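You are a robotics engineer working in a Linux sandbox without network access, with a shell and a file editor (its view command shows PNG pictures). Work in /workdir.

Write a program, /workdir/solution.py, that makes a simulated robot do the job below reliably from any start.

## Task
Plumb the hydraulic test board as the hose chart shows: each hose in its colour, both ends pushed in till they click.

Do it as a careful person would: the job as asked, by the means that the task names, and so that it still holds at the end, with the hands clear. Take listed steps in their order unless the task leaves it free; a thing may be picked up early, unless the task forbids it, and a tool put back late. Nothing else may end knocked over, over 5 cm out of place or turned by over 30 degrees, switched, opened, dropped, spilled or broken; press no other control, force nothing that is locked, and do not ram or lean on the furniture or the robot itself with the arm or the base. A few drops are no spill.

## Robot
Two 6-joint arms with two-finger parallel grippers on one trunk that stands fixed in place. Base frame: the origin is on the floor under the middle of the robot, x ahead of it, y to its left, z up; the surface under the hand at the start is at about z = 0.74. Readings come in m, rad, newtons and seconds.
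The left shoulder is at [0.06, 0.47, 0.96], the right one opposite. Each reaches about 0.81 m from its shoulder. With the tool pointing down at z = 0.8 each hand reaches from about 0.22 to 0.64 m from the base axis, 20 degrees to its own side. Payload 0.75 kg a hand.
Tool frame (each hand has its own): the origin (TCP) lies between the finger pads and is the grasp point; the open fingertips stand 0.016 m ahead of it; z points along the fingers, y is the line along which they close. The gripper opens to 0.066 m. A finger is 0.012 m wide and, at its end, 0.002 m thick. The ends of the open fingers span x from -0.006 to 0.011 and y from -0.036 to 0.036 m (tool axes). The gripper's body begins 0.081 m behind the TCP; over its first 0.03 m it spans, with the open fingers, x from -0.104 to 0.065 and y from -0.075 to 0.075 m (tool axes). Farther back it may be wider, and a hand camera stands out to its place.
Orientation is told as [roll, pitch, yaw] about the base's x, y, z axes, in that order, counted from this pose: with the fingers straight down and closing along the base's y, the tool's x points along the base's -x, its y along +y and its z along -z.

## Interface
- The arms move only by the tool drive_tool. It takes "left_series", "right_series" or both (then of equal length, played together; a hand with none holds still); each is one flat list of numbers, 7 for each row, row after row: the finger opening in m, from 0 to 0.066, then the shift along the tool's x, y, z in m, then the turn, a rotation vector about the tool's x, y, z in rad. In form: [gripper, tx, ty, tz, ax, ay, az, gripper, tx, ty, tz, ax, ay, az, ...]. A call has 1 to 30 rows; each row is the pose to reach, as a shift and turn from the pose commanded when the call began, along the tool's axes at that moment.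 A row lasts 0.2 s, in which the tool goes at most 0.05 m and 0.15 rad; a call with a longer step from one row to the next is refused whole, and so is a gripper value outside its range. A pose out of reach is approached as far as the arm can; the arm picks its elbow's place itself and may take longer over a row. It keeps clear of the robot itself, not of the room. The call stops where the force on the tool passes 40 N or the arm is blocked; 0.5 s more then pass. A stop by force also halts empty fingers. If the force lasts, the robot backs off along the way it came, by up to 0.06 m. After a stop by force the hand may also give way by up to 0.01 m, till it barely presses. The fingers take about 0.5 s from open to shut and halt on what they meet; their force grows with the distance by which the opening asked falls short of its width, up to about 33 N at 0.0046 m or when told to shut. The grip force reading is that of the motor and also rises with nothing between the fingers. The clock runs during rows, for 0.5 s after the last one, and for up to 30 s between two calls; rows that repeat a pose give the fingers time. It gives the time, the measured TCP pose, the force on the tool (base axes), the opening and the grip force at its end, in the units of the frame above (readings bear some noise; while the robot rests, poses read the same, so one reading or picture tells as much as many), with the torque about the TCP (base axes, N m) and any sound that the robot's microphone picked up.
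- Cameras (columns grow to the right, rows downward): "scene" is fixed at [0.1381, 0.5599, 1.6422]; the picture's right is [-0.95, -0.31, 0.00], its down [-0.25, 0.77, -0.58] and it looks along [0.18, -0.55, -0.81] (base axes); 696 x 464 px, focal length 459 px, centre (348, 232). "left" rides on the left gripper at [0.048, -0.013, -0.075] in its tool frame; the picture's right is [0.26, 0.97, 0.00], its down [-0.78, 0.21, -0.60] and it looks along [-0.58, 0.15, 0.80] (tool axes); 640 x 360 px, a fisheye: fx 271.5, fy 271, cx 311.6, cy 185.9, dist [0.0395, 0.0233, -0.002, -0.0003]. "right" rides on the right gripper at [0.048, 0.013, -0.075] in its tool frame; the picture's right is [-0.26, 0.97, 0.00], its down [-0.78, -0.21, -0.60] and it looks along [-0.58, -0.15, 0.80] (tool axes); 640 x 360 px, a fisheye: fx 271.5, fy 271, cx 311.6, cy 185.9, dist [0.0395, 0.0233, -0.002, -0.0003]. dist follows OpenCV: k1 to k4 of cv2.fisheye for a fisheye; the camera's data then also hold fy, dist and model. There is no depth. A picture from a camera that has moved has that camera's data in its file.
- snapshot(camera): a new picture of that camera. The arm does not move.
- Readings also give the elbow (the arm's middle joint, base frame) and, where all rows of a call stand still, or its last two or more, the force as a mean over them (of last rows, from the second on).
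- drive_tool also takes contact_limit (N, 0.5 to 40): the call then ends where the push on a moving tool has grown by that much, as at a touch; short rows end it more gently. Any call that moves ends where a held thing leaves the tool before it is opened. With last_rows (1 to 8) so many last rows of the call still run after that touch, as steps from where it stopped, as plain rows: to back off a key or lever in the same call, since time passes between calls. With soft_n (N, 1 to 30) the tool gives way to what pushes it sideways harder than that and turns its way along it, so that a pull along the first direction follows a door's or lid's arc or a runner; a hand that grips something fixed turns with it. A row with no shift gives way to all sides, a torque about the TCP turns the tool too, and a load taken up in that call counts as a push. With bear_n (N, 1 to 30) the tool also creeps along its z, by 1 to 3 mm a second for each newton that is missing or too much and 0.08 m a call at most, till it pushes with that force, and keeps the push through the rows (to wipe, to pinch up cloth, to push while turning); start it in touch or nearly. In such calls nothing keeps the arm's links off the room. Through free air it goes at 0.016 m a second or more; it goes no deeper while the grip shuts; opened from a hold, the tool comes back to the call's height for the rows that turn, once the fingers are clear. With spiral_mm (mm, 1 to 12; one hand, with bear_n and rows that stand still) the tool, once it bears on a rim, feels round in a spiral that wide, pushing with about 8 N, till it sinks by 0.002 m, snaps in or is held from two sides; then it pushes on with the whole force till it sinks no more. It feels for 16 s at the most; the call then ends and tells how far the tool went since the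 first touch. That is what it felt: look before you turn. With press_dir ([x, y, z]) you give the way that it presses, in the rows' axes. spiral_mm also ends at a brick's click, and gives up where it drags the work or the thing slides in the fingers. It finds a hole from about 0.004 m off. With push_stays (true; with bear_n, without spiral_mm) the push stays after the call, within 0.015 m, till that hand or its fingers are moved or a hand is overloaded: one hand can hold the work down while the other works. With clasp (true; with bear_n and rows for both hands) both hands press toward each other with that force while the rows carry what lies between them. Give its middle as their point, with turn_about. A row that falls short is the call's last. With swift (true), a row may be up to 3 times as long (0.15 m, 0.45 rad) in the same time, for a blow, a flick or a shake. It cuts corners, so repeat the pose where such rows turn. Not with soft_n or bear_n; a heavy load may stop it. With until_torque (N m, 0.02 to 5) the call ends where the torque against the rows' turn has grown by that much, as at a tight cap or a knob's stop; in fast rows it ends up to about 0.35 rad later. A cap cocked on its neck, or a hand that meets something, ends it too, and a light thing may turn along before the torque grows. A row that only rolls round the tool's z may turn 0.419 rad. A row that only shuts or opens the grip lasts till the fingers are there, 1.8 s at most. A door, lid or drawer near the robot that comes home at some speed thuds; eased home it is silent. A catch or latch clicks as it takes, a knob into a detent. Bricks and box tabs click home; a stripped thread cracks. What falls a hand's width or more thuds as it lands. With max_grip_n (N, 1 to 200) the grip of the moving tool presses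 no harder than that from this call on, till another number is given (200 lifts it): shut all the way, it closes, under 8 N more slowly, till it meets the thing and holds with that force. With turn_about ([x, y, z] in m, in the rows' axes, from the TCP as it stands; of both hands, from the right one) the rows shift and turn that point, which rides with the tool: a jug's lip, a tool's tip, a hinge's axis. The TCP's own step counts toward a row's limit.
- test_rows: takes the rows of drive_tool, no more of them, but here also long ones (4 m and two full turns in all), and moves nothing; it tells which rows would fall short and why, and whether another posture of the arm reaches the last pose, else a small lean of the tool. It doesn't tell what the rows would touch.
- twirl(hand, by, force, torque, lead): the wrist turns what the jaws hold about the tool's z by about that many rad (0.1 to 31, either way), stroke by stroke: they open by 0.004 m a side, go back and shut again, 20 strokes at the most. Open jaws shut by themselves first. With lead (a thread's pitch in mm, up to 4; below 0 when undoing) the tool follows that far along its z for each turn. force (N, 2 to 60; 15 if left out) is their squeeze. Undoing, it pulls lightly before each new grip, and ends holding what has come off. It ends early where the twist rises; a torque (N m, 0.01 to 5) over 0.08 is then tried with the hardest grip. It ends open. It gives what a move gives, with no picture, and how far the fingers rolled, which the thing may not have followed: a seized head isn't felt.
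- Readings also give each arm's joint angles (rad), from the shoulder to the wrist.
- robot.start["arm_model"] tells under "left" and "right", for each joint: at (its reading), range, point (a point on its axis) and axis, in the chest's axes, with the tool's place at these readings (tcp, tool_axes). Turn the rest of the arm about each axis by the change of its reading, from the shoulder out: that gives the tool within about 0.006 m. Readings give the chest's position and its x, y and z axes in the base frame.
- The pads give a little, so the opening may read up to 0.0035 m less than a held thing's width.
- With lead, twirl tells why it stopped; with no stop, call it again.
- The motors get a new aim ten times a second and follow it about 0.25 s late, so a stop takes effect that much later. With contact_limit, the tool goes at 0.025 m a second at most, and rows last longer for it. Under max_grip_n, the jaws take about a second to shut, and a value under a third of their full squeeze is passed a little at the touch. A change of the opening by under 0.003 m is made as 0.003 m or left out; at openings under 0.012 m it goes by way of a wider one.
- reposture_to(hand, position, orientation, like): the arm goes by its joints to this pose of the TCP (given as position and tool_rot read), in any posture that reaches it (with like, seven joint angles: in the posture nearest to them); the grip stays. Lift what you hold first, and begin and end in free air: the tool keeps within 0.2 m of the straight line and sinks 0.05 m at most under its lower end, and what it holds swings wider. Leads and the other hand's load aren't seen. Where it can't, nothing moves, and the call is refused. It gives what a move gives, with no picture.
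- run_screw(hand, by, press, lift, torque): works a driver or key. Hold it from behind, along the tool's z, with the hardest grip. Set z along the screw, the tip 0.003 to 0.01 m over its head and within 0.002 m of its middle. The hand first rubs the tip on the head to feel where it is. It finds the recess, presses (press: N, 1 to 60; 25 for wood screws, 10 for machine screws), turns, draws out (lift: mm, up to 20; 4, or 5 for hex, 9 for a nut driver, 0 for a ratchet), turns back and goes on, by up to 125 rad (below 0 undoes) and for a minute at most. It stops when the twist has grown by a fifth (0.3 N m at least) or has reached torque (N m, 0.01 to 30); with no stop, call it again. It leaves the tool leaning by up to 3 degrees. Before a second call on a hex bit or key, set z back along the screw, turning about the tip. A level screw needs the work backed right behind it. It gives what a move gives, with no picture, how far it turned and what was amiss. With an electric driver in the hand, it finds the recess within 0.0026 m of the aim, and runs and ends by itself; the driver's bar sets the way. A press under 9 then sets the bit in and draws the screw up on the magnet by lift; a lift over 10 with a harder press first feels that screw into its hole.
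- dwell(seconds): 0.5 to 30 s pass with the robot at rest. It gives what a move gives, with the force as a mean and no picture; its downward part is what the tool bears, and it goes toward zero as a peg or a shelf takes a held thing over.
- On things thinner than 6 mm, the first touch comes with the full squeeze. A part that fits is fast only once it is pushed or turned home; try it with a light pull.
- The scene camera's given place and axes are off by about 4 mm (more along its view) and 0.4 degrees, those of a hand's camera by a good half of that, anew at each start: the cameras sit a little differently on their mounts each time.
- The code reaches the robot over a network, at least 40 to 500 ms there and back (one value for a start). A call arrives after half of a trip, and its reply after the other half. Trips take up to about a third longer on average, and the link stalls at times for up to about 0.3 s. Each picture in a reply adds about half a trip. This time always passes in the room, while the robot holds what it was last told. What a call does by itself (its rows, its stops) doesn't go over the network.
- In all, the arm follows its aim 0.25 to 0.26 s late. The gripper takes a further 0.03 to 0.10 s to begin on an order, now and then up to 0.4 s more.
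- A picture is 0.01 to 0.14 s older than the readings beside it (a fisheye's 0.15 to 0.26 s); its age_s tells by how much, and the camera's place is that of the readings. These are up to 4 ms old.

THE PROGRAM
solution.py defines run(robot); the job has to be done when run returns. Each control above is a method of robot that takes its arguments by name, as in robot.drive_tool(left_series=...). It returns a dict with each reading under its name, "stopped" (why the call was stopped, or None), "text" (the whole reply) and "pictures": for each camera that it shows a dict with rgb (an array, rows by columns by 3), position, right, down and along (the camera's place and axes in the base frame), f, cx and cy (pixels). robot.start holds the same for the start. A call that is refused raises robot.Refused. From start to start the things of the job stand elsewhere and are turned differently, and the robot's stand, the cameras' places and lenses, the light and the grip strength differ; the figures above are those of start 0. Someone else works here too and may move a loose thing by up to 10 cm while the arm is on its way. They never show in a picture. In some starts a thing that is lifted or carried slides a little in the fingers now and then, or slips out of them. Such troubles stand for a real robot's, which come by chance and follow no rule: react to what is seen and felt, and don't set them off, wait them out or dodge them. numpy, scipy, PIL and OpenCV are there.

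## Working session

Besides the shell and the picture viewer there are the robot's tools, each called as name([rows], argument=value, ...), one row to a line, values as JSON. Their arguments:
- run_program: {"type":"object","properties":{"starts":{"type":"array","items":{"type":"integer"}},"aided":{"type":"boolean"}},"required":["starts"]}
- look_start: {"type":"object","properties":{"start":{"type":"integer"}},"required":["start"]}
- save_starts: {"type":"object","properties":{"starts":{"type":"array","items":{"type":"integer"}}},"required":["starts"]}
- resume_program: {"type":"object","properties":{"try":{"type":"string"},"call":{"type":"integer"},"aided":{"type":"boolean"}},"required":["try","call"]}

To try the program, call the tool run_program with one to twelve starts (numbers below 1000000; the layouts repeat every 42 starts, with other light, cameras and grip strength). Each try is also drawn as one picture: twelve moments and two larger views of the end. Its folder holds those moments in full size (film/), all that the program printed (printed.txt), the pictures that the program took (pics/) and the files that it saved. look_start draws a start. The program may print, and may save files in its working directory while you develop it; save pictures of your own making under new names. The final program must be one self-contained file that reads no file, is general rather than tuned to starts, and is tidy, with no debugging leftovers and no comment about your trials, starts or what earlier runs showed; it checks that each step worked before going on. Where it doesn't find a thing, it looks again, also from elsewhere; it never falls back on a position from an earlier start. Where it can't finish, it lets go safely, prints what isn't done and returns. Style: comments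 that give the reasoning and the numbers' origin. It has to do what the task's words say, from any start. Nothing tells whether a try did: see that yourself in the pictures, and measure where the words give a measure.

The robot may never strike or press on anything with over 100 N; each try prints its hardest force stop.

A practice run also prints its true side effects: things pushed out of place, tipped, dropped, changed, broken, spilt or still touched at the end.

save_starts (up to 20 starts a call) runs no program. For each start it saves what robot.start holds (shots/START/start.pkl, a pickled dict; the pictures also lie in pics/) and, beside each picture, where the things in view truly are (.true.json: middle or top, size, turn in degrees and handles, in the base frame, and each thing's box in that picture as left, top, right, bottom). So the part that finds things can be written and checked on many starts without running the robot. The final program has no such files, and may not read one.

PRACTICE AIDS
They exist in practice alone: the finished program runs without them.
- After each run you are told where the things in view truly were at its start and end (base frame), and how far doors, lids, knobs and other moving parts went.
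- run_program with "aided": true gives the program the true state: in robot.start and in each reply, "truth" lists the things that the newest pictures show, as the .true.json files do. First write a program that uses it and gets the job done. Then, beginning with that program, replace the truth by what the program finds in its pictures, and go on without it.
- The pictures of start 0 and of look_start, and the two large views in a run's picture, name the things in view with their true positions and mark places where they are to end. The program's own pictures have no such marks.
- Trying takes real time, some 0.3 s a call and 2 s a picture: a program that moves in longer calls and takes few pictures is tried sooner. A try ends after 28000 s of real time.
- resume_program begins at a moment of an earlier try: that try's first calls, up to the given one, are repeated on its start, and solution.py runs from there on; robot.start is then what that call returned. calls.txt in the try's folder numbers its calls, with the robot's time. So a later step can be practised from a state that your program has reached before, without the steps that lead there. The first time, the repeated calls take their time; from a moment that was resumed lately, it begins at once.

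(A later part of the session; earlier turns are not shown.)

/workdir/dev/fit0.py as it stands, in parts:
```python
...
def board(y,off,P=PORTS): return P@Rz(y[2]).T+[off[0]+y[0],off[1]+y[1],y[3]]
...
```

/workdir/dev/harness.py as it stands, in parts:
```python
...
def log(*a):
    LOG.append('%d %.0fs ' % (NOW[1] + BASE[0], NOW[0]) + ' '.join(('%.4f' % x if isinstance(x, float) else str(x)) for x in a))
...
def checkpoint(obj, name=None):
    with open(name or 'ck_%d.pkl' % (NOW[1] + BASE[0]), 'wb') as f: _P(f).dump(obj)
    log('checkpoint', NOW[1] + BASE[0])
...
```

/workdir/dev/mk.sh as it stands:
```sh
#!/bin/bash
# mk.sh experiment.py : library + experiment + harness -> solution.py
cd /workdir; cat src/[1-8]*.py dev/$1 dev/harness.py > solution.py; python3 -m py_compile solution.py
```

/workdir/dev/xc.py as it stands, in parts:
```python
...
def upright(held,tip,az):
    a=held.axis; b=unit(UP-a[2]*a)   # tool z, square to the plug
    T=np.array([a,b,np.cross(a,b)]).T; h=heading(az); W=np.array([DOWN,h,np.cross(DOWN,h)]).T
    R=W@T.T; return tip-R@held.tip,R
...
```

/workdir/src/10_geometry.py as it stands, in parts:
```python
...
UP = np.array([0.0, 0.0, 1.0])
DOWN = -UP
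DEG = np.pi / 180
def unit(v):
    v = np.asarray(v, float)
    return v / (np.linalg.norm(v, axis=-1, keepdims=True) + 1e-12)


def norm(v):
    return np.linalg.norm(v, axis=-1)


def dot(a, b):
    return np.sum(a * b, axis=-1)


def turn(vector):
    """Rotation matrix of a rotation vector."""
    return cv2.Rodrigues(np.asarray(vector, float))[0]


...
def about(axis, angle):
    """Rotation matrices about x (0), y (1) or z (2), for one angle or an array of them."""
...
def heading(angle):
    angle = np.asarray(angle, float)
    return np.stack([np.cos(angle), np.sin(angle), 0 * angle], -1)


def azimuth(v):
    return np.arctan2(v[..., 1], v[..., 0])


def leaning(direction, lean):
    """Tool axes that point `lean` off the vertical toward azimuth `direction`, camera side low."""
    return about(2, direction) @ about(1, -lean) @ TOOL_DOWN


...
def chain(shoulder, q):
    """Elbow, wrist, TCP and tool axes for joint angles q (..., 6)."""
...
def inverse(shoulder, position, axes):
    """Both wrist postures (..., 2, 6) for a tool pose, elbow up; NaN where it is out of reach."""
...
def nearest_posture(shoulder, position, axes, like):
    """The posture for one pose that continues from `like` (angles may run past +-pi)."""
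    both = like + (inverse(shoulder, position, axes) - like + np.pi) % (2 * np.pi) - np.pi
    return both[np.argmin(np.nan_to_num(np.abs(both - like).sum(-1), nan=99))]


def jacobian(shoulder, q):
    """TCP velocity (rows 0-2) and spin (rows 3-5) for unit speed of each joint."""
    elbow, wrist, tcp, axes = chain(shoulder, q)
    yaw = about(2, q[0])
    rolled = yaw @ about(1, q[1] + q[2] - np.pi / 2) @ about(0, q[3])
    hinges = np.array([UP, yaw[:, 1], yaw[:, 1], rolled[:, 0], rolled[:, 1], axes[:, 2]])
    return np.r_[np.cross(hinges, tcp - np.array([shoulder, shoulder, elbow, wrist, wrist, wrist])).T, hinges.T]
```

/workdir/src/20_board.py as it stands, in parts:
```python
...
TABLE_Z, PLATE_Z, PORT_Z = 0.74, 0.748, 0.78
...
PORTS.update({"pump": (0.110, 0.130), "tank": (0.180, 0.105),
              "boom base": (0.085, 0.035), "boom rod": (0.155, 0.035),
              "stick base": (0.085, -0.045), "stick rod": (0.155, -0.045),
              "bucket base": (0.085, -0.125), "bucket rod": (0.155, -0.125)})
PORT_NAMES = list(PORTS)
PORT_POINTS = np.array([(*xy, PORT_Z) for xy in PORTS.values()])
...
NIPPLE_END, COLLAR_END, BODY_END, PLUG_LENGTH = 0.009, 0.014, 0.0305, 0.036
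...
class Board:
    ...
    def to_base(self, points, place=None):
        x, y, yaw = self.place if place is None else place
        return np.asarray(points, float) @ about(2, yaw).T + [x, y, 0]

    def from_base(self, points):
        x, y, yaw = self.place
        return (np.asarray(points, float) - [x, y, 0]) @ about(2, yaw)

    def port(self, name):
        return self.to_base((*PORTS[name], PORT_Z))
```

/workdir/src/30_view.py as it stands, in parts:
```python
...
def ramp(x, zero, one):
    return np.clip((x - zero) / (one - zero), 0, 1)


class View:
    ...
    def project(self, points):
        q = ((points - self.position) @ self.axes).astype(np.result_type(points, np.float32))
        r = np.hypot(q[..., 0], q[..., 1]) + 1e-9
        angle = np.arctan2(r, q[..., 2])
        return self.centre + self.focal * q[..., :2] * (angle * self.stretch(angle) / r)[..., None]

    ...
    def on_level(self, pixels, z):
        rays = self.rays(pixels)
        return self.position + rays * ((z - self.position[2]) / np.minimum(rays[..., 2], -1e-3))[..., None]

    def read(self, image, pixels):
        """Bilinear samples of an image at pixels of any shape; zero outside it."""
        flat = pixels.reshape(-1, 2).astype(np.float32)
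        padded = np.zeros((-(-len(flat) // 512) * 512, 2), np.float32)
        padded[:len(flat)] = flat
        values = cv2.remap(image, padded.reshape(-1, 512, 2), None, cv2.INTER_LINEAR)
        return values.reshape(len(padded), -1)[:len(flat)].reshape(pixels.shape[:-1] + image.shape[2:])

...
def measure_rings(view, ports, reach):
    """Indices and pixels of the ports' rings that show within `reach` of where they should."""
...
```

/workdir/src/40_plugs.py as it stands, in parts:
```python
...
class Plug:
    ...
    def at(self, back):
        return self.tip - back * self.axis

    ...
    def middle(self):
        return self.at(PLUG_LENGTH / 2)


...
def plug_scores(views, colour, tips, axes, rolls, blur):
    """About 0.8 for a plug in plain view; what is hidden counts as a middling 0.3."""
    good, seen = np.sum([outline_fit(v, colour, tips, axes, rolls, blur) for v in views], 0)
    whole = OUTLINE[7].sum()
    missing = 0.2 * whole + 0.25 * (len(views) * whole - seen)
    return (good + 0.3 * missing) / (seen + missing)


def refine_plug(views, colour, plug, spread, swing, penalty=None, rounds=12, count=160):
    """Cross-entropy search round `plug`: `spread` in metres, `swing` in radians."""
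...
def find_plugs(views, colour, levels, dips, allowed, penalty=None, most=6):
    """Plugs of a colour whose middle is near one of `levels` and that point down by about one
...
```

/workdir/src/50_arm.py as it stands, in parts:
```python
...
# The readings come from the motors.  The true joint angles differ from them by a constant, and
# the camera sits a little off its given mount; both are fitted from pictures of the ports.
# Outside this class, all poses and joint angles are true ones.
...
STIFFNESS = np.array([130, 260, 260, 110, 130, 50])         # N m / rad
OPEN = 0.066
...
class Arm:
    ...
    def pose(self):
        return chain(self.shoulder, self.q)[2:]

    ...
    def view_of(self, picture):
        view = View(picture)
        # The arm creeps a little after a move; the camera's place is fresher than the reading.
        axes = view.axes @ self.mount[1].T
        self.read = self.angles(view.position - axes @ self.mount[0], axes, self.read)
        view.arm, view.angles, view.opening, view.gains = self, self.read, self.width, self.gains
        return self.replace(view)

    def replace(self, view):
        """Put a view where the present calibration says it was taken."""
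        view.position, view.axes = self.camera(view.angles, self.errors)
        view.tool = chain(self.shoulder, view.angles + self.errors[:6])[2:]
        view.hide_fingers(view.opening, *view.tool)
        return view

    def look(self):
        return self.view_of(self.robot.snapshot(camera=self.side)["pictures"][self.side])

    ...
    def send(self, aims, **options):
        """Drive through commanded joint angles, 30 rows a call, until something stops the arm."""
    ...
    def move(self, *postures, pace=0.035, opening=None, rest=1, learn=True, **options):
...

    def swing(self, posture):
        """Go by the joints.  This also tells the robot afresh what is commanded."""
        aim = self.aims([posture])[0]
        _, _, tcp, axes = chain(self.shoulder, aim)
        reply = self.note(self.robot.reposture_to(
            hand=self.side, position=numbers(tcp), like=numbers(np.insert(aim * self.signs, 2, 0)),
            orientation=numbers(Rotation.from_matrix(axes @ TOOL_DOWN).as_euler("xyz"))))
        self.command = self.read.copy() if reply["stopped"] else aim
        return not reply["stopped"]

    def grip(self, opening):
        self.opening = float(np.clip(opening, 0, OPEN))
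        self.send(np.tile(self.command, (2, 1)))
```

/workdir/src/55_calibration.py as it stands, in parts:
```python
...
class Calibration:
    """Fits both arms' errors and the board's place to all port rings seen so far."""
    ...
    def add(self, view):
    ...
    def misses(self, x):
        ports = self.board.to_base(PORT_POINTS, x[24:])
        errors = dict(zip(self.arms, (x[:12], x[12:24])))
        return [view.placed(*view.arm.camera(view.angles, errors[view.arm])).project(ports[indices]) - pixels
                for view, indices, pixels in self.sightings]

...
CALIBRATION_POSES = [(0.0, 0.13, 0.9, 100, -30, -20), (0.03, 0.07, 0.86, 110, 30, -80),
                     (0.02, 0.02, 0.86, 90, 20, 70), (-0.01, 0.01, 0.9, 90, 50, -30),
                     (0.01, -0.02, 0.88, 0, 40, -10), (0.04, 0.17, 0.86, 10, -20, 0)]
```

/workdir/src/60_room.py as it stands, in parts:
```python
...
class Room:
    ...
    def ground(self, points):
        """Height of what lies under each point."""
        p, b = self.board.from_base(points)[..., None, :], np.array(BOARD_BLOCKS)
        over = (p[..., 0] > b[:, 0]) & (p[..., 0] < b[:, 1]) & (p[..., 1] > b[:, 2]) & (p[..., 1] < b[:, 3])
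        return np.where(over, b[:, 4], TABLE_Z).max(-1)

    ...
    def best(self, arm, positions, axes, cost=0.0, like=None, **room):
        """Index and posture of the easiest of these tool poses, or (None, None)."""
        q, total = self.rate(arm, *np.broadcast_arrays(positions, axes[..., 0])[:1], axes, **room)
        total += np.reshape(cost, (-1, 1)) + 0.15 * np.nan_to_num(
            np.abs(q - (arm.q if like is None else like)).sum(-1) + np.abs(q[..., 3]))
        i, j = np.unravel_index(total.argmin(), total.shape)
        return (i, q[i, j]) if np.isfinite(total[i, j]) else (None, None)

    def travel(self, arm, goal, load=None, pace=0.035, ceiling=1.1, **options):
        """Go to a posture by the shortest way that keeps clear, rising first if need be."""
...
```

```bash
cd /workdir; cat > src/70_hand.py <<'EOF'


# ------------------------------------------------------------------ one hand's skills
# A plug lies level and goes in upright.  Pinched with the fingers at 52 degrees to it, the hand
# clears the table at the pick by its one camera, and the board at the port by the other.

FIRM_ANGLE, FIRM_BACK = 52 * DEG, 0.023     # the grip for plugging: angle, distance from the tip
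PINCH = np.array([0.002, 0, 0.0106])        # where a plug's axis crosses the pads, tool frame
STRADDLE = 0.024                            # opening that leaves 6 mm on each side of a plug
SIGHT = unit([-0.26, 0, 1])                 # the camera sees freely this way, past the fingertips
GOOD_SCORE = 0.58


def frames(z, x):
    """Right-handed axes with this z, and x as near the given one as can be."""
    z, x = np.broadcast_arrays(unit(z), np.asarray(x, float))
    x = unit(x - dot(x, z)[..., None] * z)
    return np.stack([x, np.cross(z, x), z], -1)


def grasp_poses(plug, back, angle, roll, flip):
    """Tool poses that pinch a plug `back` from its tip.  `angle` lies between fingers and plug,
    `roll` tips the hand sideways from overhead, and `flip` puts the camera on the hose's side."""
    axes = frames(plug.axis, UP + [1e-3, 0, 0]) @ about(2, roll) @ about(1, -angle) @ about(2, np.pi * flip)
    return plug.tip - back[:, None] * plug.axis - axes @ PINCH, axes


def holding(held, tips, axes, toward):
    """Tool poses that put the held plug's tip at `tips`, pointing along `axes`, with the fingers
    pointing as near `toward` as that leaves them."""
    tool = frames(axes, toward) @ frames(held.axis, np.array([0, 0, 1.0])).T
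    return tips - tool @ held.tip, tool


def options(*choices):
    """All combinations of (value, cost) choices: one array of values for each, and the summed cost."""
    table = np.array(list(itertools.product(*choices)), float)
    return (*table[:, :, 0].T, table[:, :, 1].sum(1))


def both_ways(*choices):
    return [(sign * degrees * DEG, cost) for degrees, cost in choices for sign in ((1, -1) if degrees else (1,))]


class Hand:
    def __init__(self, arm, room, calibration):
        self.arm, self.room, self.calibration = arm, room, calibration
        self.board = room.board
        self.held, self.colour = None, None     # the plug in the fingers, in the tool frame

    def go_home(self):
        self.room.travel(self.arm, self.arm.home, self.held)

    def shift(self, by, pace=0.012, **more):
        position, axes = self.arm.pose
        goal = self.arm.posture(position + by, axes)
        return bool(np.isfinite(goal).all()) and self.arm.move(goal, pace=pace, **more)

    # -------------------------------------------------------------- finding

    def view(self, target, sight, distance, like=None):
        """A picture of `target` along about this line of sight, or None if there is no room."""
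        spin, tip, tilt, far, cost = options(
            [(a, 0) for a in np.arange(12) * 30 * DEG], both_ways((0, 0), (20, 0.6), (40, 1.5)),
            both_ways((0, 0), (20, 0.6), (40, 1.5)), [(distance, 0), (distance + 0.06, 0.7)])
        axes = frames(sight, [1, 0, 0]) @ about(0, tip) @ about(1, tilt) @ about(2, spin) @ frames(SIGHT, [1, 0, 0]).T
        positions = target - dot(axes, (self.arm.mount[0] + far[:, None] * SIGHT)[:, None])
        _, posture = self.room.best(self.arm, positions, axes, cost, like)
        if posture is None:
            return None
        self.room.travel(self.arm, posture, opening=OPEN)
        return self.arm.look()

    def sunk(self, tips, axes):
        """Penalty for plugs that would reach into the board or the table."""
        points = np.stack([tips, tips - NIPPLE_END * axes, tips - BODY_END * axes])
        depth = np.array([[0.001], [0.004], [0.004]]) - (points[..., 2] - self.room.ground(points))
        return 0.3 * ramp(depth.max(0), 0, 0.01)

    def lying(self, tips, axes):
        """Penalty for plugs that don't lie flat on the table."""
        return ((tips[:, 2] - TABLE_Z - 0.006) / 0.025) ** 2 + (axes[:, 2] / 0.6) ** 2

    def plugs_in(self, views, colour, allowed, flat):
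        levels, dips = ([0.746], [0]) if flat else ([0.746, 0.758, 0.772, 0.786, 0.8], [0, 0.45, 0.9])
        plugs = find_plugs(views, colour, levels, dips, allowed, self.lying if flat else self.sunk)
        return [p for p in plugs if allowed(p.middle[None])[0]]

    # -------------------------------------------------------------- picking

    def grasp_for(self, plug, firm):
        """The best grasp as (posture, opening, whether it serves for plugging), or None."""
        rolls = both_ways((0, 0), (15, 0.3), (30, 0.6), (45, 1.2), (60, 1.8))
        choices = [[(FIRM_BACK, 0)], [(FIRM_ANGLE, 0), (57 * DEG, 1)], rolls, [(0, 0)]] if firm else [
            [(FIRM_BACK, 0), (0.03, 0.4), (0.042, 1.5), (0.055, 2.5)],
            [(a * DEG, cost) for a, cost in ((52, 0), (70, 0), (90, 0), (110, 0.1), (128, 0.3), (35, 0.5))],
            rolls, [(0, 0), (1, 0.1)]]
        *values, cost = options(*choices)
        for opening in (STRADDLE, 0.017):
            # The fingertips may just touch what the plug lies on.
            index, posture = self.room.best(self.arm, *grasp_poses(plug, *values), cost,
                                            opening=opening, finger_room=-0.0025)
            if posture is not None:
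                return posture, opening, firm, [v[index:index + 1] for v in values]
        return self.grasp_for(plug, False) if firm else None

    def close_look(self, colour, plug, like):
        """Two near pictures from either side of the plug, and its pose from both."""
        along = unit(plug.axis * [1, 1, 0] + [1e-6, 0, 0])
        sight = unit(DOWN + 0.15 * along)
        views = [self.view(plug.middle, turn(side * 0.33 * along) @ sight, 0.135, like) for side in (-1, 1)]
        views = [v for v in views if v]
        if not views:
            return None, []
        near = refine_plug(views, colour, plug, 0.004, 0.15, self.sunk, rounds=16)
        if near.score < GOOD_SCORE + 0.08:
            near = max([near, *self.plugs_in(views, colour, lambda p: norm(p - plug.middle) < 0.04, False)],
                       key=lambda p: p.score)
        log('close look', show(near), tell(self.arm, colour, near))  # dev
        return (near if near.score > GOOD_SCORE else None), views

    def pick(self, colour, plug, firm):
        """Take hold of a plug that was seen about there.  Tells whether the grip is one for plugging."""
        arm = self.arm
        grasp = self.grasp_for(plug, firm)
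        plug, views = self.close_look(colour, plug, grasp[0] if grasp else None)
        grasp = plug and self.grasp_for(plug, firm)
        if not grasp:
            return False
        posture, opening, firm, values = grasp
        _, _, position, axes = chain(arm.shoulder, posture)
        above = unit(UP - axes[2, 1] * axes[:, 1])          # the fingers straddle the plug all this way
        self.room.travel(arm, nearest_posture(arm.shoulder, position + 0.025 * above, axes, posture), opening=opening)
        views.append(arm.look())
        plug = refine_plug(views, colour, plug, 0.0012, 0.04, self.sunk)
        now = plug_scores(views[-1:], colour, plug.tip[None], plug.axis[None], plug.roll, 0.001)[0]
        log('above', show(plug), 'now %.2f' % now, np.ravel(values).round(3), opening)  # dev
        if now < 0.45:                                      # it is no longer where it was
            return False
        position, axes = (v[0] for v in grasp_poses(plug, *values))
        arm.move(arm.posture(position, axes), pace=0.006)
        miss = position - arm.pose[0]
        if norm(miss) > 0.0018:
            arm.move(arm.posture(position + 0.012 * above, axes), pace=0.012, rest=0, learn=False)
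            arm.move(arm.posture(position + miss, axes), pace=0.005, learn=False)
        views.append(arm.look())
        plug = refine_plug(views, colour, plug, 0.001, 0.03, self.sunk)
        position, axes = views[-1].tool
        arm.grip(0)
        self.colour, self.held = colour, Plug((plug.tip - position) @ axes * [1, 0, 1], plug.axis @ axes * [1, 0, 1],
                                              roll=plug.roll)
        log('picked', show(plug), tell(arm, colour, plug), 'miss', (miss * 1000).round(1), inhand(self.held), 'y %.1f' % ((plug.at(0.023) - position) @ axes[:, 1] * 1000), 'w', arm.width)  # dev
        self.slide()  # dev
        if not 0.001 < arm.width < 0.0135:                  # nothing, or a hose along with the plug
            self.let_go(above)
            return False
        self.shift(0.03 * above)
        return firm

    def let_go(self, away):
        self.arm.grip(STRADDLE)
        self.held = None
        self.shift(0.035 * away)

    def slide(self):
        """How far the plug seems to have slid along its axis in the fingers, and how well it shows."""
        view = self.arm.look()
        position, axes = view.tool
        slides = np.linspace(-0.012, 0.012, 97)
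        tips = position + (self.held.tip + slides[:, None] * self.held.axis) @ axes.T
        scores = plug_scores([view], self.colour, tips, np.tile(axes @ self.held.axis, (len(tips), 1)), 0.26, 0.0008)
        near = np.exp((scores - scores.max()) / 0.02)
        log('   slide %.1f score %.2f' % (near @ slides / near.sum() * 1000, scores.max()), tell(self.arm, self.colour, Plug(tips[48], axes @ self.held.axis)))  # dev
        return near @ slides / near.sum(), scores.max(), view

    # -------------------------------------------------------------- plugging

    def port_posture(self, name, like=None):
        """The posture with the held plug home in this port.  The hand leans over its own side."""
        arm = self.arm
        directions = -arm.outward * np.arange(0, 135, 5) * DEG
        positions, axes = holding(self.held, self.board.port(name) + SEAT_DEPTH * DOWN, DOWN, heading(directions))
        # With the wrist stretched, small steps of the tool take large ones of its joints.
        stretched = ramp(np.nan_to_num(inverse(arm.shoulder, positions, axes)[:, 0, 4]), 0.45, 0.2)
        return self.room.best(arm, positions, axes, 3 * stretched, like, opening=STRADDLE, finger_room=0.004)[1]

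    def tip(self):
        position, axes = self.arm.pose
        return position + axes @ self.held.tip

    def centre(self, target):
        """Bring the plug's tip over `target` with the waist and the wrist, whose friction is small."""
        arm = self.arm
        for _ in range(5):
            miss = (target - self.tip())[:2]
            if norm(miss) < 0.0004:
                break
            jac = jacobian(arm.shoulder, arm.q)
            jac = (jac[:3] + np.cross(jac[3:].T, self.tip() - arm.pose[0]).T)[:2] * [0.6, 0, 0, 1, 1, 0]
            step = jac.T @ np.linalg.solve(jac @ jac.T + 1e-4 * np.eye(2), miss) * [0.6, 0, 0, 1, 1, 0]
            before = arm.q  # dev
            arm.nudge(step)
            log('   centre', (miss * 1000).round(1), (step * 1000).round(1), ((arm.q - before) * 1000).round(1))  # dev

    def push(self, depth, force):
        """Drive the tip `depth` straight down against up to `force`, and unload again.  Each joint
        is sent ahead by what it will yield under that force, or the hand would veer off."""
        arm = self.arm
        position, axes = arm.pose

        def aim(down, load):
            q = arm.posture(position + down * DOWN, axes)
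            wrench = np.r_[load * DOWN, np.cross(axes @ self.held.tip, load * DOWN)]
            return arm.command + q - arm.q + jacobian(arm.shoulder, q).T @ wrench / STIFFNESS

        # The catch is met 4 mm before the plug is home.
        steps = [((depth - 0.004) / 2, 0), (depth - 0.004, 2), *[(depth - 0.003 * (1 - t), force * t) for t in (0.25, 0.5, 0.75, 1, 1)],
                 (depth, force / 2), (depth, 0), (depth, 0)]
        arm.send(np.array([aim(*step) for step in steps]))
        return "snap" in arm.reply["text"]
EOF
python3 - <<'EOF'
s=open('/workdir/src/50_arm.py').read()
s=s.replace('''    def swing(self, posture):''','''    def nudge(self, step):
        """Turn the joints by a few mrad; one that turns back must first cross its friction."""
        step = np.where(np.abs(step) > 0.0003, step, 0)
        way = np.where(step != 0, np.sign(step), self.way)
        aim, self.way = self.command + step + 0.7 * self.friction * (way - self.way), way
        self.send(np.tile(aim, (2, 1)))

    def swing(self, posture):''')
open('/workdir/src/50_arm.py','w').write(s)
EOF
cat >> dev/harness.py <<'EOF'
def show(p): return 'mid %s az %.0f dip %.0f s %.2f' % (p.middle.round(4), azimuth(p.axis) / DEG, -np.arcsin(p.axis[2]) / DEG, p.score)
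def inhand(h):
    n = np.array([h.axis[2], 0, -h.axis[0]]); d = h.tip - PINCH
    return 'theta %.1f back %.1f n %.1f' % (np.arctan2(h.axis[0], h.axis[2]) / DEG, d @ h.axis * 1000, d @ n * 1000)
def truths(arm, colour):
    for n, kw, rep in arm.robot.log[::-1]:
        if isinstance(rep, dict) and rep.get('pictures'): return [t for t in rep.get('truth', []) if t['name'] == colour + ' hose end']
    return []
def tell(arm, colour, plug):
    ts = truths(arm, colour)
    if not ts: return ''
    t = min(ts, key=lambda t: norm(np.array(t['centre']) - plug.middle))
    return '[true %s dip %d]' % (((np.array(t['centre']) - plug.middle) * 1000).round(1), 90 - t['tilt'])
EOF
cat > dev/x4.py <<'EOF'
def calibrate(robot):
    arms=L,Rr=[Arm(robot,'left'),Arm(robot,'right')]; b=Board(); c=Calibration(arms,b); room=Room(b)
    hands=[Hand(a,room,c) for a in arms]
    for a in arms: c.add(a.view_of(robot.start['pictures'][a.side]))
    Rr.move(Rr.home)
    for h in hands:
        a=h.arm; s=a.outward
        for x,y,z,az,lean,roll in CALIBRATION_POSES:
            _,q=room.best(a,b.to_base([[x,s*y,z]]),(leaning(-s*az*DEG,lean*DEG)@about(2,s*roll*DEG))[None])
            if q is None: log('no pose',x,y,z); continue
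            a.move(q); v=a.look(); ok=c.add(v)
            if ok:
                px=v.project(b.to_base([(-0.02,y,PORT_Z) for y in np.linspace(-0.114,0.114,7)])); m=v.read(v.free,px)>0.9
                log(a.side,len(c.sightings[-1][1]),np.median(v.read(v.rgb,px)[m],0) if m.any() else None)
        log((a.errors*np.repeat([57.3,57.3,1000,57.3],3)).round(1),b.place)
        h.go_home()
    log([np.sqrt((m**2).mean()).round(2) for m in c.misses(np.r_[L.errors,Rr.errors,b.place])])
    return hands
def get(h,colour):
    b=h.board; s=h.arm.outward; views=[]
    for x in (-0.03,0.06):
        views.append(h.view(b.to_base([x,0.28*s,TABLE_Z]),DOWN,0.22))
    ps=h.plugs_in(views,colour,lambda p:(b.from_base(p)[:,1]*s>0.17)&(b.from_base(p)[:,0]<0.15),True)
    log([show(p) for p in ps])
    return h.pick(colour,ps[0],True)
def relay(h,tip):
    p,R=holding(h.held,tip+0.002*UP,[-1,0,0],DOWN); _,q=h.room.best(h.arm,p[None]+0.03*UP,R[None],opening=0.02)
    h.room.travel(h.arm,q,h.held); h.shift(0.03*DOWN); c=h.colour; h.let_go(UP)
    return h.pick(c,Plug(tip,[-1,0,0]),True)
def run(robot):
    hands=calibrate(robot); checkpoint(hands)
    k=int(os.getcwd().split('start')[-1]); h=hands[k%2]; arm=h.arm; b=h.board; s=arm.outward
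    colour='red' if s>0 else 'blue'
    if not get(h,colour): return
    spot=b.to_base([-0.055,0.21*s,0.746])
    for dip in (0,-40,45,90):
        ax=np.cos(dip*DEG)*heading(np.pi)+np.sin(dip*DEG)*DOWN; tip=b.to_base([0.0,0.25*s,1.1])
        p,R=holding(h.held,tip,ax,DOWN+0.3*heading(0)*np.sign(dip)); _,q=h.room.best(arm,p[None],R[None])
        if q is None: log('hang',dip,'none'); continue
        h.room.travel(arm,q,h.held)
        for _ in range(3):
            robot.snapshot(camera='scene'); log('hang',dip,[(((np.array(t['centre'])-h.tip())*1000).round(0),t['tilt']) for t in truths(arm,colour)])
        h.slide()
    names=['P','2','pump','boom base'] if s>0 else ['6','4','bucket rod','stick base']
    trials=[(0,0),(1.5,0),(-1.5,0),(0,1.5),(0,0),(2.5,0),(-2.5,0),(0,-2.5)]
    for i,(du,dv) in enumerate(trials):
        name=names[(i+k//2)%4]; port=b.port(name); q=h.port_posture(name)
        if q is None: log('no posture',name); continue
        _,_,p,R=chain(arm.shoulder,q); u=unit(R[:,2]*[1,1,0]); v=np.cross(UP,u)
        h.room.travel(arm,nearest_posture(arm.shoulder,p+0.05*UP,R,q),h.held)
        sl,sc,view=h.slide(); ports=b.to_base(PORT_POINTS); ii,px=measure_rings(view,ports,0.005)
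        d=(view.on_level(px,PORT_Z)-ports[ii])*1000
        log(name,'az %.0f'%(azimuth(u)/DEG),'q',q.round(2),'rings',[(PORT_NAMES[a],round(x@u,1),round(x@v,1)) for a,x in zip(ii,d)].__repr__().replace('np.float64',''))
        target=port+(du*u+dv*v)/1000
        arm.move(arm.posture(target+0.0035*UP-R@h.held.tip,R),pace=0.008); h.centre(target); e=(h.tip()-target)*1000; h.slide()
        ok=h.push(h.tip()[2]-port[2]+SEAT_DEPTH,22); d=(h.tip()-port)*1000
        sl,sc,view=h.slide(); t=[t for t in truths(arm,colour) if norm(np.array(t['centre'])-port)<0.03]
        log('TRIAL',name,(du,dv),'e %.1f %.1f %.1f'%(e@u,e@v,e[2]),'OK' if ok else 'FAIL','tip %.1f %.1f %.1f'%(d@u,d@v,d[2]),t and t[0]['tilt'],arm.width,arm.reply['stopped'])
        h.shift(0.03*UP,0.005,learn=False); sl,sc,_=h.slide()
        if not ok or i%2:
            if not relay(h,spot) and not get(h,colour): return
EOF
dev/mk.sh x4.py
```

```text
(no output)
```

run_program(starts=[0,1,2,3,4,5], aided=true)

```text
start 0: the program ran to its end; ended at 316 s after 165 calls; force stops 1, the hardest at 40 N; side effects: none; picture: runs/020_start0/film.png
truly, at the start (base frame, m): red hose middle [0.396, 0.22, 0.743]; red hose end middle [0.249, 0.219, 0.746], turned -89.0 degrees; red hose end middle [0.542, 0.225, 0.746], turned -89.0 degrees; blue hose middle [0.411, -0.287, 0.743]; blue hose end middle [0.265, -0.282, 0.746], turned -91.0 degrees; blue hose end middle [0.558, -0.289, 0.746], turned -91.0 degrees; yellow hose middle [0.399, 0.265, 0.743]; yellow hose end middle [0.253, 0.259, 0.746], turned -89.0 degrees; yellow hose end middle [0.546, 0.267, 0.746], turned -88.0 degrees; yellow hose middle [0.416, -0.337, 0.743]; yellow hose end middle [0.27, -0.341, 0.746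], turned -89.0 degrees; yellow hose end middle [0.562, -0.337, 0.746], turned -89.0 degrees; green hose middle [0.461, 0.29, 0.743]; green hose end middle [0.315, 0.306, 0.746], turned -96.0 degrees; green hose end middle [0.606, 0.278, 0.746], turned -96.0 degrees; green hose middle [0.379, -0.196, 0.743]
truly, at the end (base frame, m): red hose middle [0.261, 0.144, 0.77]; red hose end middle [0.278, 0.212, 0.746], turned -120.0 degrees; blue hose middle [0.411, -0.287, 0.743]; blue hose end middle [0.265, -0.282, 0.746], turned -91.0 degrees; blue hose end middle [0.558, -0.289, 0.746], turned -91.0 degrees; yellow hose middle [0.399, 0.265, 0.743]; yellow hose end middle [0.253, 0.259, 0.746], turned -89.0 degrees; yellow hose end middle [0.546, 0.267, 0.746], turned -88.0 degrees; yellow hose middle [0.416, -0.337, 0.743]; yellow hose end middle [0.27, -0.341, 0.746], turned -89.0 degrees; yellow hose end middle [0.562, -0.337, 0.746], turned -89.0 degrees; green hose middle [0.461, 0.29, 0.743]; green hose end middle [0.315, 0.306, 0.746], turned -96.0 degrees; green hose end middle [0.606, 0.278, 0.746], turned -96.0 degrees; green hose middle [0.379, -0.196, 0.743]; green hose end middle [0.233, -0.199, 0.746], turned -89.0 degrees

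start 1: the program ran to its end; ended at 104 s after 54 calls; force stops 0; side effects: hose blue a is still touched; picture: runs/020_start1/film.png
truly, at the start (base frame, m): red hose middle [0.528, 0.202, 0.743]; red hose end middle [0.382, 0.191, 0.746], turned -85.0 degrees; red hose end middle [0.673, 0.217, 0.746], turned -85.0 degrees; blue hose middle [0.58, -0.351, 0.743]; blue hose end middle [0.434, -0.337, 0.746], turned -95.0 degrees; blue hose end middle [0.726, -0.361, 0.746], turned -95.0 degrees; yellow hose middle [0.436, 0.225, 0.743]; yellow hose end middle [0.29, 0.224, 0.746], turned -90.0 degrees; yellow hose end middle [0.583, 0.222, 0.746], turned -90.0 degrees; yellow hose middle [0.492, -0.367, 0.743]; yellow hose end middle [0.346, -0.37, 0.746], turned -89.0 degrees; yellow hose end middle [0.639, -0.367, 0.746], turned -89.0 degrees; green hose middle [0.531, 0.265, 0.743]; green hose end middle [0.385, 0.253, 0.746], turned -85.0 degrees; green hose end middle [0.677, 0.279, 0.746], turned -85.0 degrees; green hose middle [0.448, -0.246, 0.743]
truly, at the end (base frame, m): red hose middle [0.528, 0.202, 0.743]; red hose end middle [0.382, 0.191, 0.746], turned -85.0 degrees; red hose end middle [0.673, 0.217, 0.746], turned -85.0 degrees; blue hose middle [0.388, -0.288, 1.057]; blue hose end middle [0.348, -0.289, 1.118], turned -62.0 degrees; blue hose end middle [0.403, -0.288, 0.915], turned -60.0 degrees; yellow hose middle [0.436, 0.225, 0.743]; yellow hose end middle [0.29, 0.224, 0.746], turned -90.0 degrees; yellow hose end middle [0.583, 0.222, 0.746], turned -90.0 degrees; yellow hose middle [0.492, -0.367, 0.743]; yellow hose end middle [0.346, -0.37, 0.746], turned -89.0 degrees; yellow hose end middle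 [0.639, -0.367, 0.746], turned -89.0 degrees; green hose middle [0.531, 0.265, 0.743]; green hose end middle [0.385, 0.253, 0.746], turned -85.0 degrees; green hose end middle [0.677, 0.279, 0.746], turned -85.0 degrees; green hose middle [0.448, -0.246, 0.743]

start 2: the program ran to its end; ended at 250 s after 144 calls; force stops 3, the hardest at 40 N; side effects: hose red a is still touched; picture: runs/020_start2/film.png
truly, at the start (base frame, m): red hose middle [0.492, 0.198, 0.743]; red hose end middle [0.346, 0.195, 0.746], turned -88.0 degrees; red hose end middle [0.638, 0.204, 0.746], turned -88.0 degrees; blue hose middle [0.512, -0.333, 0.744]; blue hose end middle [0.367, -0.314, 0.746], turned -95.0 degrees; blue hose end middle [0.657, -0.345, 0.746], turned -94.0 degrees; yellow hose middle [0.413, 0.21, 0.743]; yellow hose end middle [0.266, 0.207, 0.746], turned -90.0 degrees; yellow hose end middle [0.559, 0.21, 0.746], turned -90.0 degrees; yellow hose middle [0.471, -0.321, 0.743]; yellow hose end middle [0.332, -0.366, 0.746], turned -74.0 degrees; yellow hose end middle [0.611, -0.279, 0.746], turned -73.0 degrees; green hose middle [0.474, 0.256, 0.743]; green hose end middle [0.328, 0.264, 0.746], turned -93.0 degrees; green hose end middle [0.62, 0.25, 0.746], turned -93.0 degrees; green hose middle [0.404, -0.248, 0.743]
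truly, at the end (base frame, m): red hose middle [0.337, 0.143, 0.791]; red hose end middle [0.266, 0.156, 0.776], turned -160.0 degrees; red hose end middle [0.397, 0.03, 0.76], turned -74.0 degrees; blue hose middle [0.512, -0.333, 0.744]; blue hose end middle [0.367, -0.314, 0.746], turned -95.0 degrees; blue hose end middle [0.657, -0.345, 0.746], turned -94.0 degrees; yellow hose middle [0.414, 0.207, 0.746]; yellow hose end middle [0.268, 0.207, 0.746], turned -90.0 degrees; yellow hose end middle [0.56, 0.21, 0.746], turned -90.0 degrees; yellow hose middle [0.471, -0.321, 0.743]; yellow hose end middle [0.332, -0.366, 0.746], turned -74.0 degrees; yellow hose end middle [0.611, -0.279, 0.746], turned -73.0 degrees; green hose middle [0.474, 0.256, 0.743]; green hose end middle [0.328, 0.264, 0.746], turned -93.0 degrees; green hose middle [0.404, -0.248, 0.743]; green hose end middle [0.258, -0.244, 0.746], turned -91.0 degrees

start 3: the program ran to its end; ended at 94 s after 45 calls; force stops 1, the hardest at 40 N; side effects: none; picture: runs/020_start3/film.png
truly, at the start (base frame, m): red hose middle [0.46, 0.173, 0.743]; red hose end middle [0.314, 0.174, 0.746], turned -90.0 degrees; red hose end middle [0.606, 0.174, 0.746], turned -90.0 degrees; blue hose middle [0.561, -0.299, 0.743]; blue hose end middle [0.415, -0.315, 0.746], turned -83.0 degrees; blue hose end middle [0.706, -0.28, 0.746], turned -84.0 degrees; yellow hose middle [0.456, 0.218, 0.743]; yellow hose end middle [0.311, 0.209, 0.746], turned -87.0 degrees; yellow hose end middle [0.603, 0.224, 0.746], turned -87.0 degrees; yellow hose middle [0.504, -0.382, 0.743]; yellow hose end middle [0.357, -0.385, 0.746], turned -89.0 degrees; yellow hose end middle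 [0.65, -0.381, 0.746], turned -89.0 degrees; green hose middle [0.446, 0.253, 0.743]; green hose end middle [0.299, 0.246, 0.746], turned -87.0 degrees; green hose end middle [0.592, 0.262, 0.746], turned -87.0 degrees; green hose middle [0.46, -0.247, 0.743]
truly, at the end (base frame, m): red hose middle [0.46, 0.173, 0.743]; red hose end middle [0.314, 0.174, 0.746], turned -90.0 degrees; red hose end middle [0.606, 0.174, 0.746], turned -90.0 degrees; blue hose middle [0.561, -0.3, 0.743]; blue hose end middle [0.416, -0.317, 0.746], turned -84.0 degrees; blue hose end middle [0.706, -0.28, 0.746], turned -84.0 degrees; yellow hose middle [0.456, 0.218, 0.743]; yellow hose end middle [0.311, 0.209, 0.746], turned -87.0 degrees; yellow hose end middle [0.603, 0.224, 0.746], turned -87.0 degrees; yellow hose middle [0.504, -0.382, 0.743]; yellow hose end middle [0.357, -0.385, 0.746], turned -89.0 degrees; yellow hose end middle [0.65, -0.381, 0.746], turned -89.0 degrees; green hose middle [0.446, 0.253, 0.743]; green hose end middle [0.299, 0.246, 0.746], turned -87.0 degrees; green hose end middle [0.592, 0.262, 0.746], turned -87.0 degrees; green hose middle [0.46, -0.247, 0.743]

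start 4: the program ran to its end; ended at 331 s after 209 calls; force stops 1, the hardest at 40 N; side effects: hose red a is still touched; picture: runs/020_start4/film.png
truly, at the start (base frame, m): red hose middle [0.54, 0.279, 0.744]; red hose end middle [0.396, 0.275, 0.746], turned -95.0 degrees; red hose end middle [0.677, 0.324, 0.746], turned -108.0 degrees; blue hose middle [0.533, -0.204, 0.743]; blue hose end middle [0.39, -0.234, 0.746], turned -77.0 degrees; blue hose end middle [0.677, -0.177, 0.746], turned -82.0 degrees; yellow hose middle [0.435, 0.275, 0.745]; yellow hose end middle [0.289, 0.282, 0.746], turned -91.0 degrees; yellow hose end middle [0.579, 0.252, 0.746], turned -99.0 degrees; yellow hose middle [0.49, -0.255, 0.743]; yellow hose end middle [0.346, -0.279, 0.746], turned -81.0 degrees; yellow hose end middle [0.635, -0.233, 0.746], turned -81.0 degrees; green hose middle [0.589, 0.355, 0.743]; green hose end middle [0.443, 0.364, 0.746], turned -93.0 degrees; green hose end middle [0.735, 0.349, 0.746], turned -93.0 degrees; green hose middle [0.43, -0.185, 0.743]
truly, at the end (base frame, m): red hose middle [0.41, 0.179, 0.769]; red hose end middle [0.326, 0.273, 0.778], turned -125.0 degrees; red hose end middle [0.488, 0.205, 0.759], turned -7.0 degrees; blue hose middle [0.533, -0.204, 0.743]; blue hose end middle [0.39, -0.234, 0.746], turned -77.0 degrees; yellow hose middle [0.497, 0.189, 0.779]; yellow hose end middle [0.497, 0.274, 0.75], turned -151.0 degrees; yellow hose end middle [0.501, 0.236, 0.759], turned 173.0 degrees; yellow hose middle [0.49, -0.255, 0.743]; yellow hose end middle [0.346, -0.279, 0.746], turned -81.0 degrees; yellow hose end middle [0.635, -0.233, 0.746], turned -81.0 degrees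; green hose middle [0.589, 0.355, 0.743]; green hose end middle [0.443, 0.364, 0.746], turned -93.0 degrees; green hose end middle [0.735, 0.349, 0.746], turned -93.0 degrees; green hose middle [0.43, -0.185, 0.743]; green hose end middle [0.29, -0.228, 0.746], turned -75.0 degrees

start 5: the program ran to its end; ended at 159 s after 97 calls; force stops 1, the hardest at 46 N; side effects: none; picture: runs/020_start5/film.png
truly, at the start (base frame, m): red hose middle [0.41, 0.272, 0.743]; red hose end middle [0.264, 0.274, 0.746], turned -90.0 degrees; red hose end middle [0.556, 0.274, 0.746], turned -90.0 degrees; blue hose middle [0.477, -0.221, 0.743]; blue hose end middle [0.331, -0.211, 0.746], turned -93.0 degrees; blue hose end middle [0.623, -0.226, 0.746], turned -93.0 degrees; yellow hose middle [0.38, 0.312, 0.743]; yellow hose end middle [0.233, 0.312, 0.746], turned -91.0 degrees; yellow hose end middle [0.526, 0.308, 0.746], turned -91.0 degrees; yellow hose middle [0.432, -0.268, 0.743]; yellow hose end middle [0.286, -0.264, 0.746], turned -92.0 degrees; yellow hose end middle [0.578, -0.275, 0.746], turned -92.0 degrees; green hose middle [0.519, 0.377, 0.743]; green hose end middle [0.373, 0.392, 0.746], turned -97.0 degrees; green hose end middle [0.665, 0.37, 0.746], turned -93.0 degrees; green hose middle [0.394, -0.152, 0.743]
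truly, at the end (base frame, m): red hose middle [0.41, 0.272, 0.743]; red hose end middle [0.264, 0.274, 0.746], turned -90.0 degrees; red hose end middle [0.556, 0.274, 0.746], turned -90.0 degrees; blue hose middle [0.39, -0.155, 0.746]; blue hose end middle [0.265, -0.138, 0.747], turned 24.0 degrees; blue hose end middle [0.533, -0.127, 0.747], turned -74.0 degrees; yellow hose middle [0.38, 0.312, 0.743]; yellow hose end middle [0.233, 0.312, 0.746], turned -91.0 degrees; yellow hose end middle [0.526, 0.308, 0.746], turned -91.0 degrees; yellow hose middle [0.432, -0.268, 0.743]; yellow hose end middle [0.286, -0.264, 0.746], turned -92.0 degrees; yellow hose end middle [0.578, -0.275, 0.746], turned -92.0 degrees; green hose middle [0.519, 0.377, 0.743]; green hose end middle [0.373, 0.392, 0.746], turned -97.0 degrees; green hose end middle [0.665, 0.37, 0.746], turned -93.0 degrees; green hose middle [0.392, -0.151, 0.743]
Traceback (most recent call last):
  File "solution.py", line 1223, in run
    try: _inner_run(r)
         ~~~~~~~~~~^^^
  File "solution.py", line 1193, in run
    if not relay(h,spot) and not get(h,colour): return
                                 ~~~^^^^^^^^^^
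  File "solution.py", line 1157, in get
    return h.pick(colour,ps[0],True)
                         ~~^^^
IndexError: list index out of range
```

```bash
cd /workdir; cut -c1-230 runs/020_start0/log.txt | head -120
```

```text
3 7s left 10 [217.  220.  225.5]
5 12s left 10 [224. 229. 234.]
7 18s left 9 [219.5 222.5 227. ]
9 24s left 8 [172. 171. 173.]
11 29s left 8 [140. 135. 135.]
13 36s left 7 [206.5 211.  214. ]
13 36s [-1.5  0.3  0.2  5.9  0.   0.1 -0.7  2.2 -0.  -0.3 -0.1 -0. ] [0.2992 0.0208 0.0029]
16 44s right 11 [162.  156.  151.5]
18 49s right 10 [155. 150. 146.]
20 55s right 9 [213. 212. 214.]
22 60s right 8 [141. 137. 134.]
24 65s right 10 [213. 208. 207.]
26 72s right 8 [180. 176. 172.]
26 72s [ 0.8  0.6 -1.2 -1.4  2.3  4.6  2.8  1.1  0.4  0.  -0.3  0. ] [ 0.2952  0.0155 -0.0006]
27 76s [np.float64(0.38), np.float64(0.48), np.float64(0.7), np.float64(0.47), np.float64(0.71), np.float64(0.79), np.float64(0.64), np.float64(0.86), np.float64(0.74), np.float64(0.39), np.float64(0.43), np.float64(0.48), np.floa
27 76s checkpoint 27
31 81s ['mid [0.2469 0.2223 0.747 ] az -178 dip 1 s 0.62', 'mid [0.2601 0.2232 0.7474] az 5 dip -0 s 0.32']
35 90s close look mid [0.2461 0.2206 0.7442] az -179 dip -0 s 0.74 [true [ 2.9 -1.6  1.8] dip 0]
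37 94s above mid [0.246  0.2208 0.7446] az -179 dip 0 s 0.73 now 0.73 [0.023 0.908 0.    0.   ] 0.0240
42 102s picked mid [0.246  0.2208 0.7447] az -179 dip 0 s 0.75 [true [ 3.  -1.8  1.3] dip 0] miss [-1.1  0.  -2.3] theta 52.4 back 24.6 n -2.0 y -0.3 w 0.0121
43 102s    slide 0.3 score 0.51 [true [ 3.3 -2.4  1.3] dip 0]
44 104s hang 0 none
44 104s hang -40 none
46 107s hang 45 [(array([14., -5., 13.]), 45), (array([ 148.,   -9., -189.]), 14)]
47 107s hang 45 [(array([14., -5., 13.]), 45), (array([ 126.,   -8., -197.]), 8)]
48 107s hang 45 [(array([14., -5., 14.]), 45), (array([ 113.,   -8., -201.]), 5)]
49 107s    slide 0.3 score 0.54 [true [ 1.4 -5.2  0.7] dip 45]
51 113s hang 90 [(array([ 2., -5., 18.]), 1), (array([  66.,   -7., -182.]), 1)]
52 113s hang 90 [(array([ 2., -5., 18.]), 1), (array([  62.,   -8., -183.]), 1)]
53 113s hang 90 [(array([ 2., -5., 18.]), 1), (array([  59.,   -8., -184.]), 0)]
54 113s    slide 0.1 score 0.41 [true [ 2.3 -4.2 -0.1] dip 89]
56 120s    slide -0.0 score 0.40 [true [ 3.7 -2.6  0.3] dip 88]
56 120s P az -85 q [-0.61  0.41  2.41  1.12 -0.74 -0.36] rings [('T', (0.2), (0.3)), ('1', (1.0), (0.2)), ('pump', (-1.2), (-1.3))]
58 124s    centre [-0.7 -0.6] [-1.6  0.   0.   0.6 -1.9  0. ] [-1.6  0.6 -0.3  6.4 -0.9 -1.4]
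59 125s    centre [ 0.7 -0.3] [ 0.8  0.   0.  -4.8 -2.3  0. ] [ -0.3   3.7  -0.3 -17.5  -5.5   8.1]
60 127s    centre [-0.7  0.8] [-0.5  0.   0.   7.3  4.7  0. ] [-2.3 -0.4  2.6  1.3  5.6  1.1]
61 128s    centre [ 0.6 -0.1] [ 0.8  0.   0.  -3.4 -1.4  0. ] [ 0.9 -0.   0.1 10.3 -0.8 -7.3]
62 129s    centre [ 1.8 -0.5] [  2.4   0.    0.  -11.5  -5.    0. ] [ 2.3  1.  -0.5 -0.6 -0.4 -4.4]
63 129s    slide -0.2 score 0.45 [true [ 3.9 -2.   0.3] dip 89]
65 133s    slide -0.3 score 0.45 [true [ 3.8 -2.2  0.2] dip 88]
65 133s TRIAL P (0, 0) e -1.1 -1.0 0.8 OK tip -1.2 1.2 -8.9 2 0.0121 None
67 136s    slide 0.2 score 0.38 [true [ 3.6 -3.9  0. ] dip 81]
69 139s    slide 0.1 score 0.40 [true [ 5.5 -4.1 -0.5] dip 81]
69 139s 2 az -85 q [-0.88  0.53  2.11  1.01 -0.56 -0.54] rings [('3', (1.2), (-1.1)), ('4', (2.2), (-1.2)), ('boom base', (-0.3), (-1.4)), ('boom rod', (-0.8), (-2.6)), ('stick base', (0.7), (-1.0))]
71 143s    centre [-0.9  1.4] [-2.2  0.   0.  13.9 10.2  0. ] [ 0.   0.1 -0.4  7.   5.   8.9]
72 144s    centre [-1.2  0.6] [-2.6  0.   0.   9.6  5.8  0. ] [-0.8  0.5 -0.5 10.   2.8 -3.9]
73 145s    centre [-0.4  0.1] [-0.8  0.   0.   2.5  1.3  0. ] [-0.3  0.7 -1.4 12.6  1.7 -3.2]
74 145s    slide -0.0 score 0.39 [true [ 4.6 -3.2 -0.8] dip 82]
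76 149s    slide -0.5 score 0.41 [true [ 4.6 -3.  -0. ] dip 84]
76 149s TRIAL 2 (1.5, 0) e -0.2 -0.3 1.2 FAIL tip 6.2 1.3 0.5 6 0.0121 None
78 152s    slide -0.5 score 0.43 [true [ 5.4 -3.7 -0.8] dip 85]
87 174s close look mid [0.2667 0.2251 0.7456] az -135 dip 0 s 0.74 [true [ 3.3 -2.1  1.4] dip 0]
89 178s above mid [0.2669 0.225  0.7457] az -134 dip -1 s 0.74 now 0.73 [0.023 0.908 0.    0.   ] 0.0240
94 186s picked mid [0.2671 0.225  0.7453] az -134 dip 0 s 0.77 [true [ 2.9 -2.   1.7] dip 0] miss [-1.5  0.4 -1.6] theta 51.2 back 23.3 n -1.3 y -0.8 w 0.0110
95 186s    slide -0.0 score 0.58 [true [ 3.4 -2.4  1.6] dip 0]
98 195s    slide -0.3 score 0.36 [true [ 2.1 -1.5  0.6] dip 88]
98 195s pump az -45 q [-0.74  0.46  2.26  0.08 -0.47 -0.04] rings [('boom base', (2.7), (1.5))]
100 199s    centre [ 0.2 -2.8] [ -3.4   0.    0.    1.1 -12.9   0. ] [ -2.5   2.9   1.3   0.1 -13.    3.3]
101 200s    centre [ 0.4 -1.1] [-0.9  0.   0.   0.2 -6.9  0. ] [-3.9 -1.3  1.  -8.1 -5.1 -0.4]
102 201s    centre [0.8 0.2] [ 1.5  0.   0.  -0.8 -2.9  0. ] [ 2.   1.1  0.2  7.8 -5.3 -5.5]
103 203s    centre [0.4 0.5] [ 1.3  0.   0.  -0.6  0.4  0. ] [  0.4   0.5  -0.8 -16.4   1.4  10.6]
104 204s    centre [-0.9 -0.7] [-2.2  0.   0.   1.1  1.4  0. ] [-2.   2.5  0.1 -0.3 -3.3  4.6]
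105 204s    slide -0.0 score 0.38 [true [ 3.3 -1.1  0.6] dip 89]
107 208s    slide -1.3 score 0.37 [true [ 2.  -1.1  1.4] dip 83]
107 208s TRIAL pump (-1.5, 0) e 0.2 0.2 3.5 FAIL tip 1.1 -0.4 -1.0 7 0.0106 None
109 211s    slide -1.3 score 0.46 [true [ 2.3 -0.9  0.6] dip 82]
117 229s close look mid [0.2651 0.2221 0.7455] az -136 dip 1 s 0.72 [true [ 2.9 -2.1  1.5] dip 0]
119 234s above mid [0.2652 0.2222 0.7455] az -136 dip 1 s 0.75 now 0.78 [0.023 0.908 0.    0.   ] 0.0240
124 242s picked mid [0.2654 0.2222 0.7454] az -136 dip 0 s 0.77 [true [ 2.6 -2.2  1.6] dip 0] miss [-0.5  0.2 -1.8] theta 52.0 back 22.6 n -1.5 y -0.6 w 0.0106
125 242s    slide 0.1 score 0.61 [true [ 2.7 -2.5  1.8] dip 0]
128 250s    slide -0.4 score 0.38 [true [ 3.8 -1.8  0.4] dip 88]
128 250s boom base az -35 q [-1.05  0.58  2.01 -0.88 -0.45  0.55] rings [('pump', (-0.7), (-1.9)), ('boom base', (0.3), (-0.2)), ('boom rod', (-0.7), (-0.6)), ('stick base', (1.7), (-0.5))]
130 254s    centre [0.6 0.2] [ 0.6  0.   0.   0.6 -1.7  0. ] [ 0.7  0.3 -0.6 -7.7 -1.3  1.7]
131 255s    centre [-0.1 -0.5] [-1.1  0.   0.   2.2 -2.1  0. ] [-2.3  0.9 -1.7 -4.2 -9.   5.1]
132 256s    centre [-1.1  0.1] [-0.   0.   0.  -4.   6.1  0. ] [-1.1  0.3  0.7 -0.6 15.   1. ]
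133 258s    centre [2.2 0.6] [ 1.8  0.   0.   3.7 -8.   0. ] [  2.4  -0.2  -0.5   9.8 -16.2 -10.3]
134 259s    centre [-1.6  0.4] [ 0.5  0.   0.  -7.3 10.6  0. ] [ -0.2   0.2   0.3 -10.5  12.9   3.6]
135 259s    slide -0.0 score 0.34 [true [ 3.1 -1.1  0.4] dip 88]
137 263s    slide 0.4 score 0.32 [true [ 3.7 -1.6  0.4] dip 89]
137 263s TRIAL boom base (0, 1.5) e -0.6 -0.3 1.8 OK tip 1.2 0.7 -9.4 1 0.0106 None
139 266s    slide 1.3 score 0.28 [true [ 4.4 -2.  -0.5] dip 80]
147 286s close look mid [0.2861 0.2033 0.751 ] az -158 dip 1 s 0.43 [true [-6.1 -3.3  1. ] dip 38]
151 291s ['mid [0.2733 0.2129 0.7457] az -29 dip -1 s 0.72', 'mid [0.2559 0.2188 0.7454] az 171 dip -0 s 0.36']
155 300s close look mid [0.2729 0.2118 0.744 ] az -28 dip -0 s 0.74 [true [ 3.1 -1.8  2. ] dip 0]
157 304s above mid [0.2727 0.2118 0.7442] az -28 dip -0 s 0.73 now 0.73 [0.023 1.92  0.    1.   ] 0.0240
162 312s picked mid [0.2725 0.2119 0.7442] az -28 dip 0 s 0.75 [true [ 3.5 -1.9  1.8] dip 0] miss [-0.8 -0.4 -6.1] theta -110.2 back 24.2 n 3.9 y -1.6 w 0.0194
163 312s    slide -0.4 score 0.31 [true [ 3.  -1.7  4. ] dip 0]
165 316s real 733 cpu 9
```

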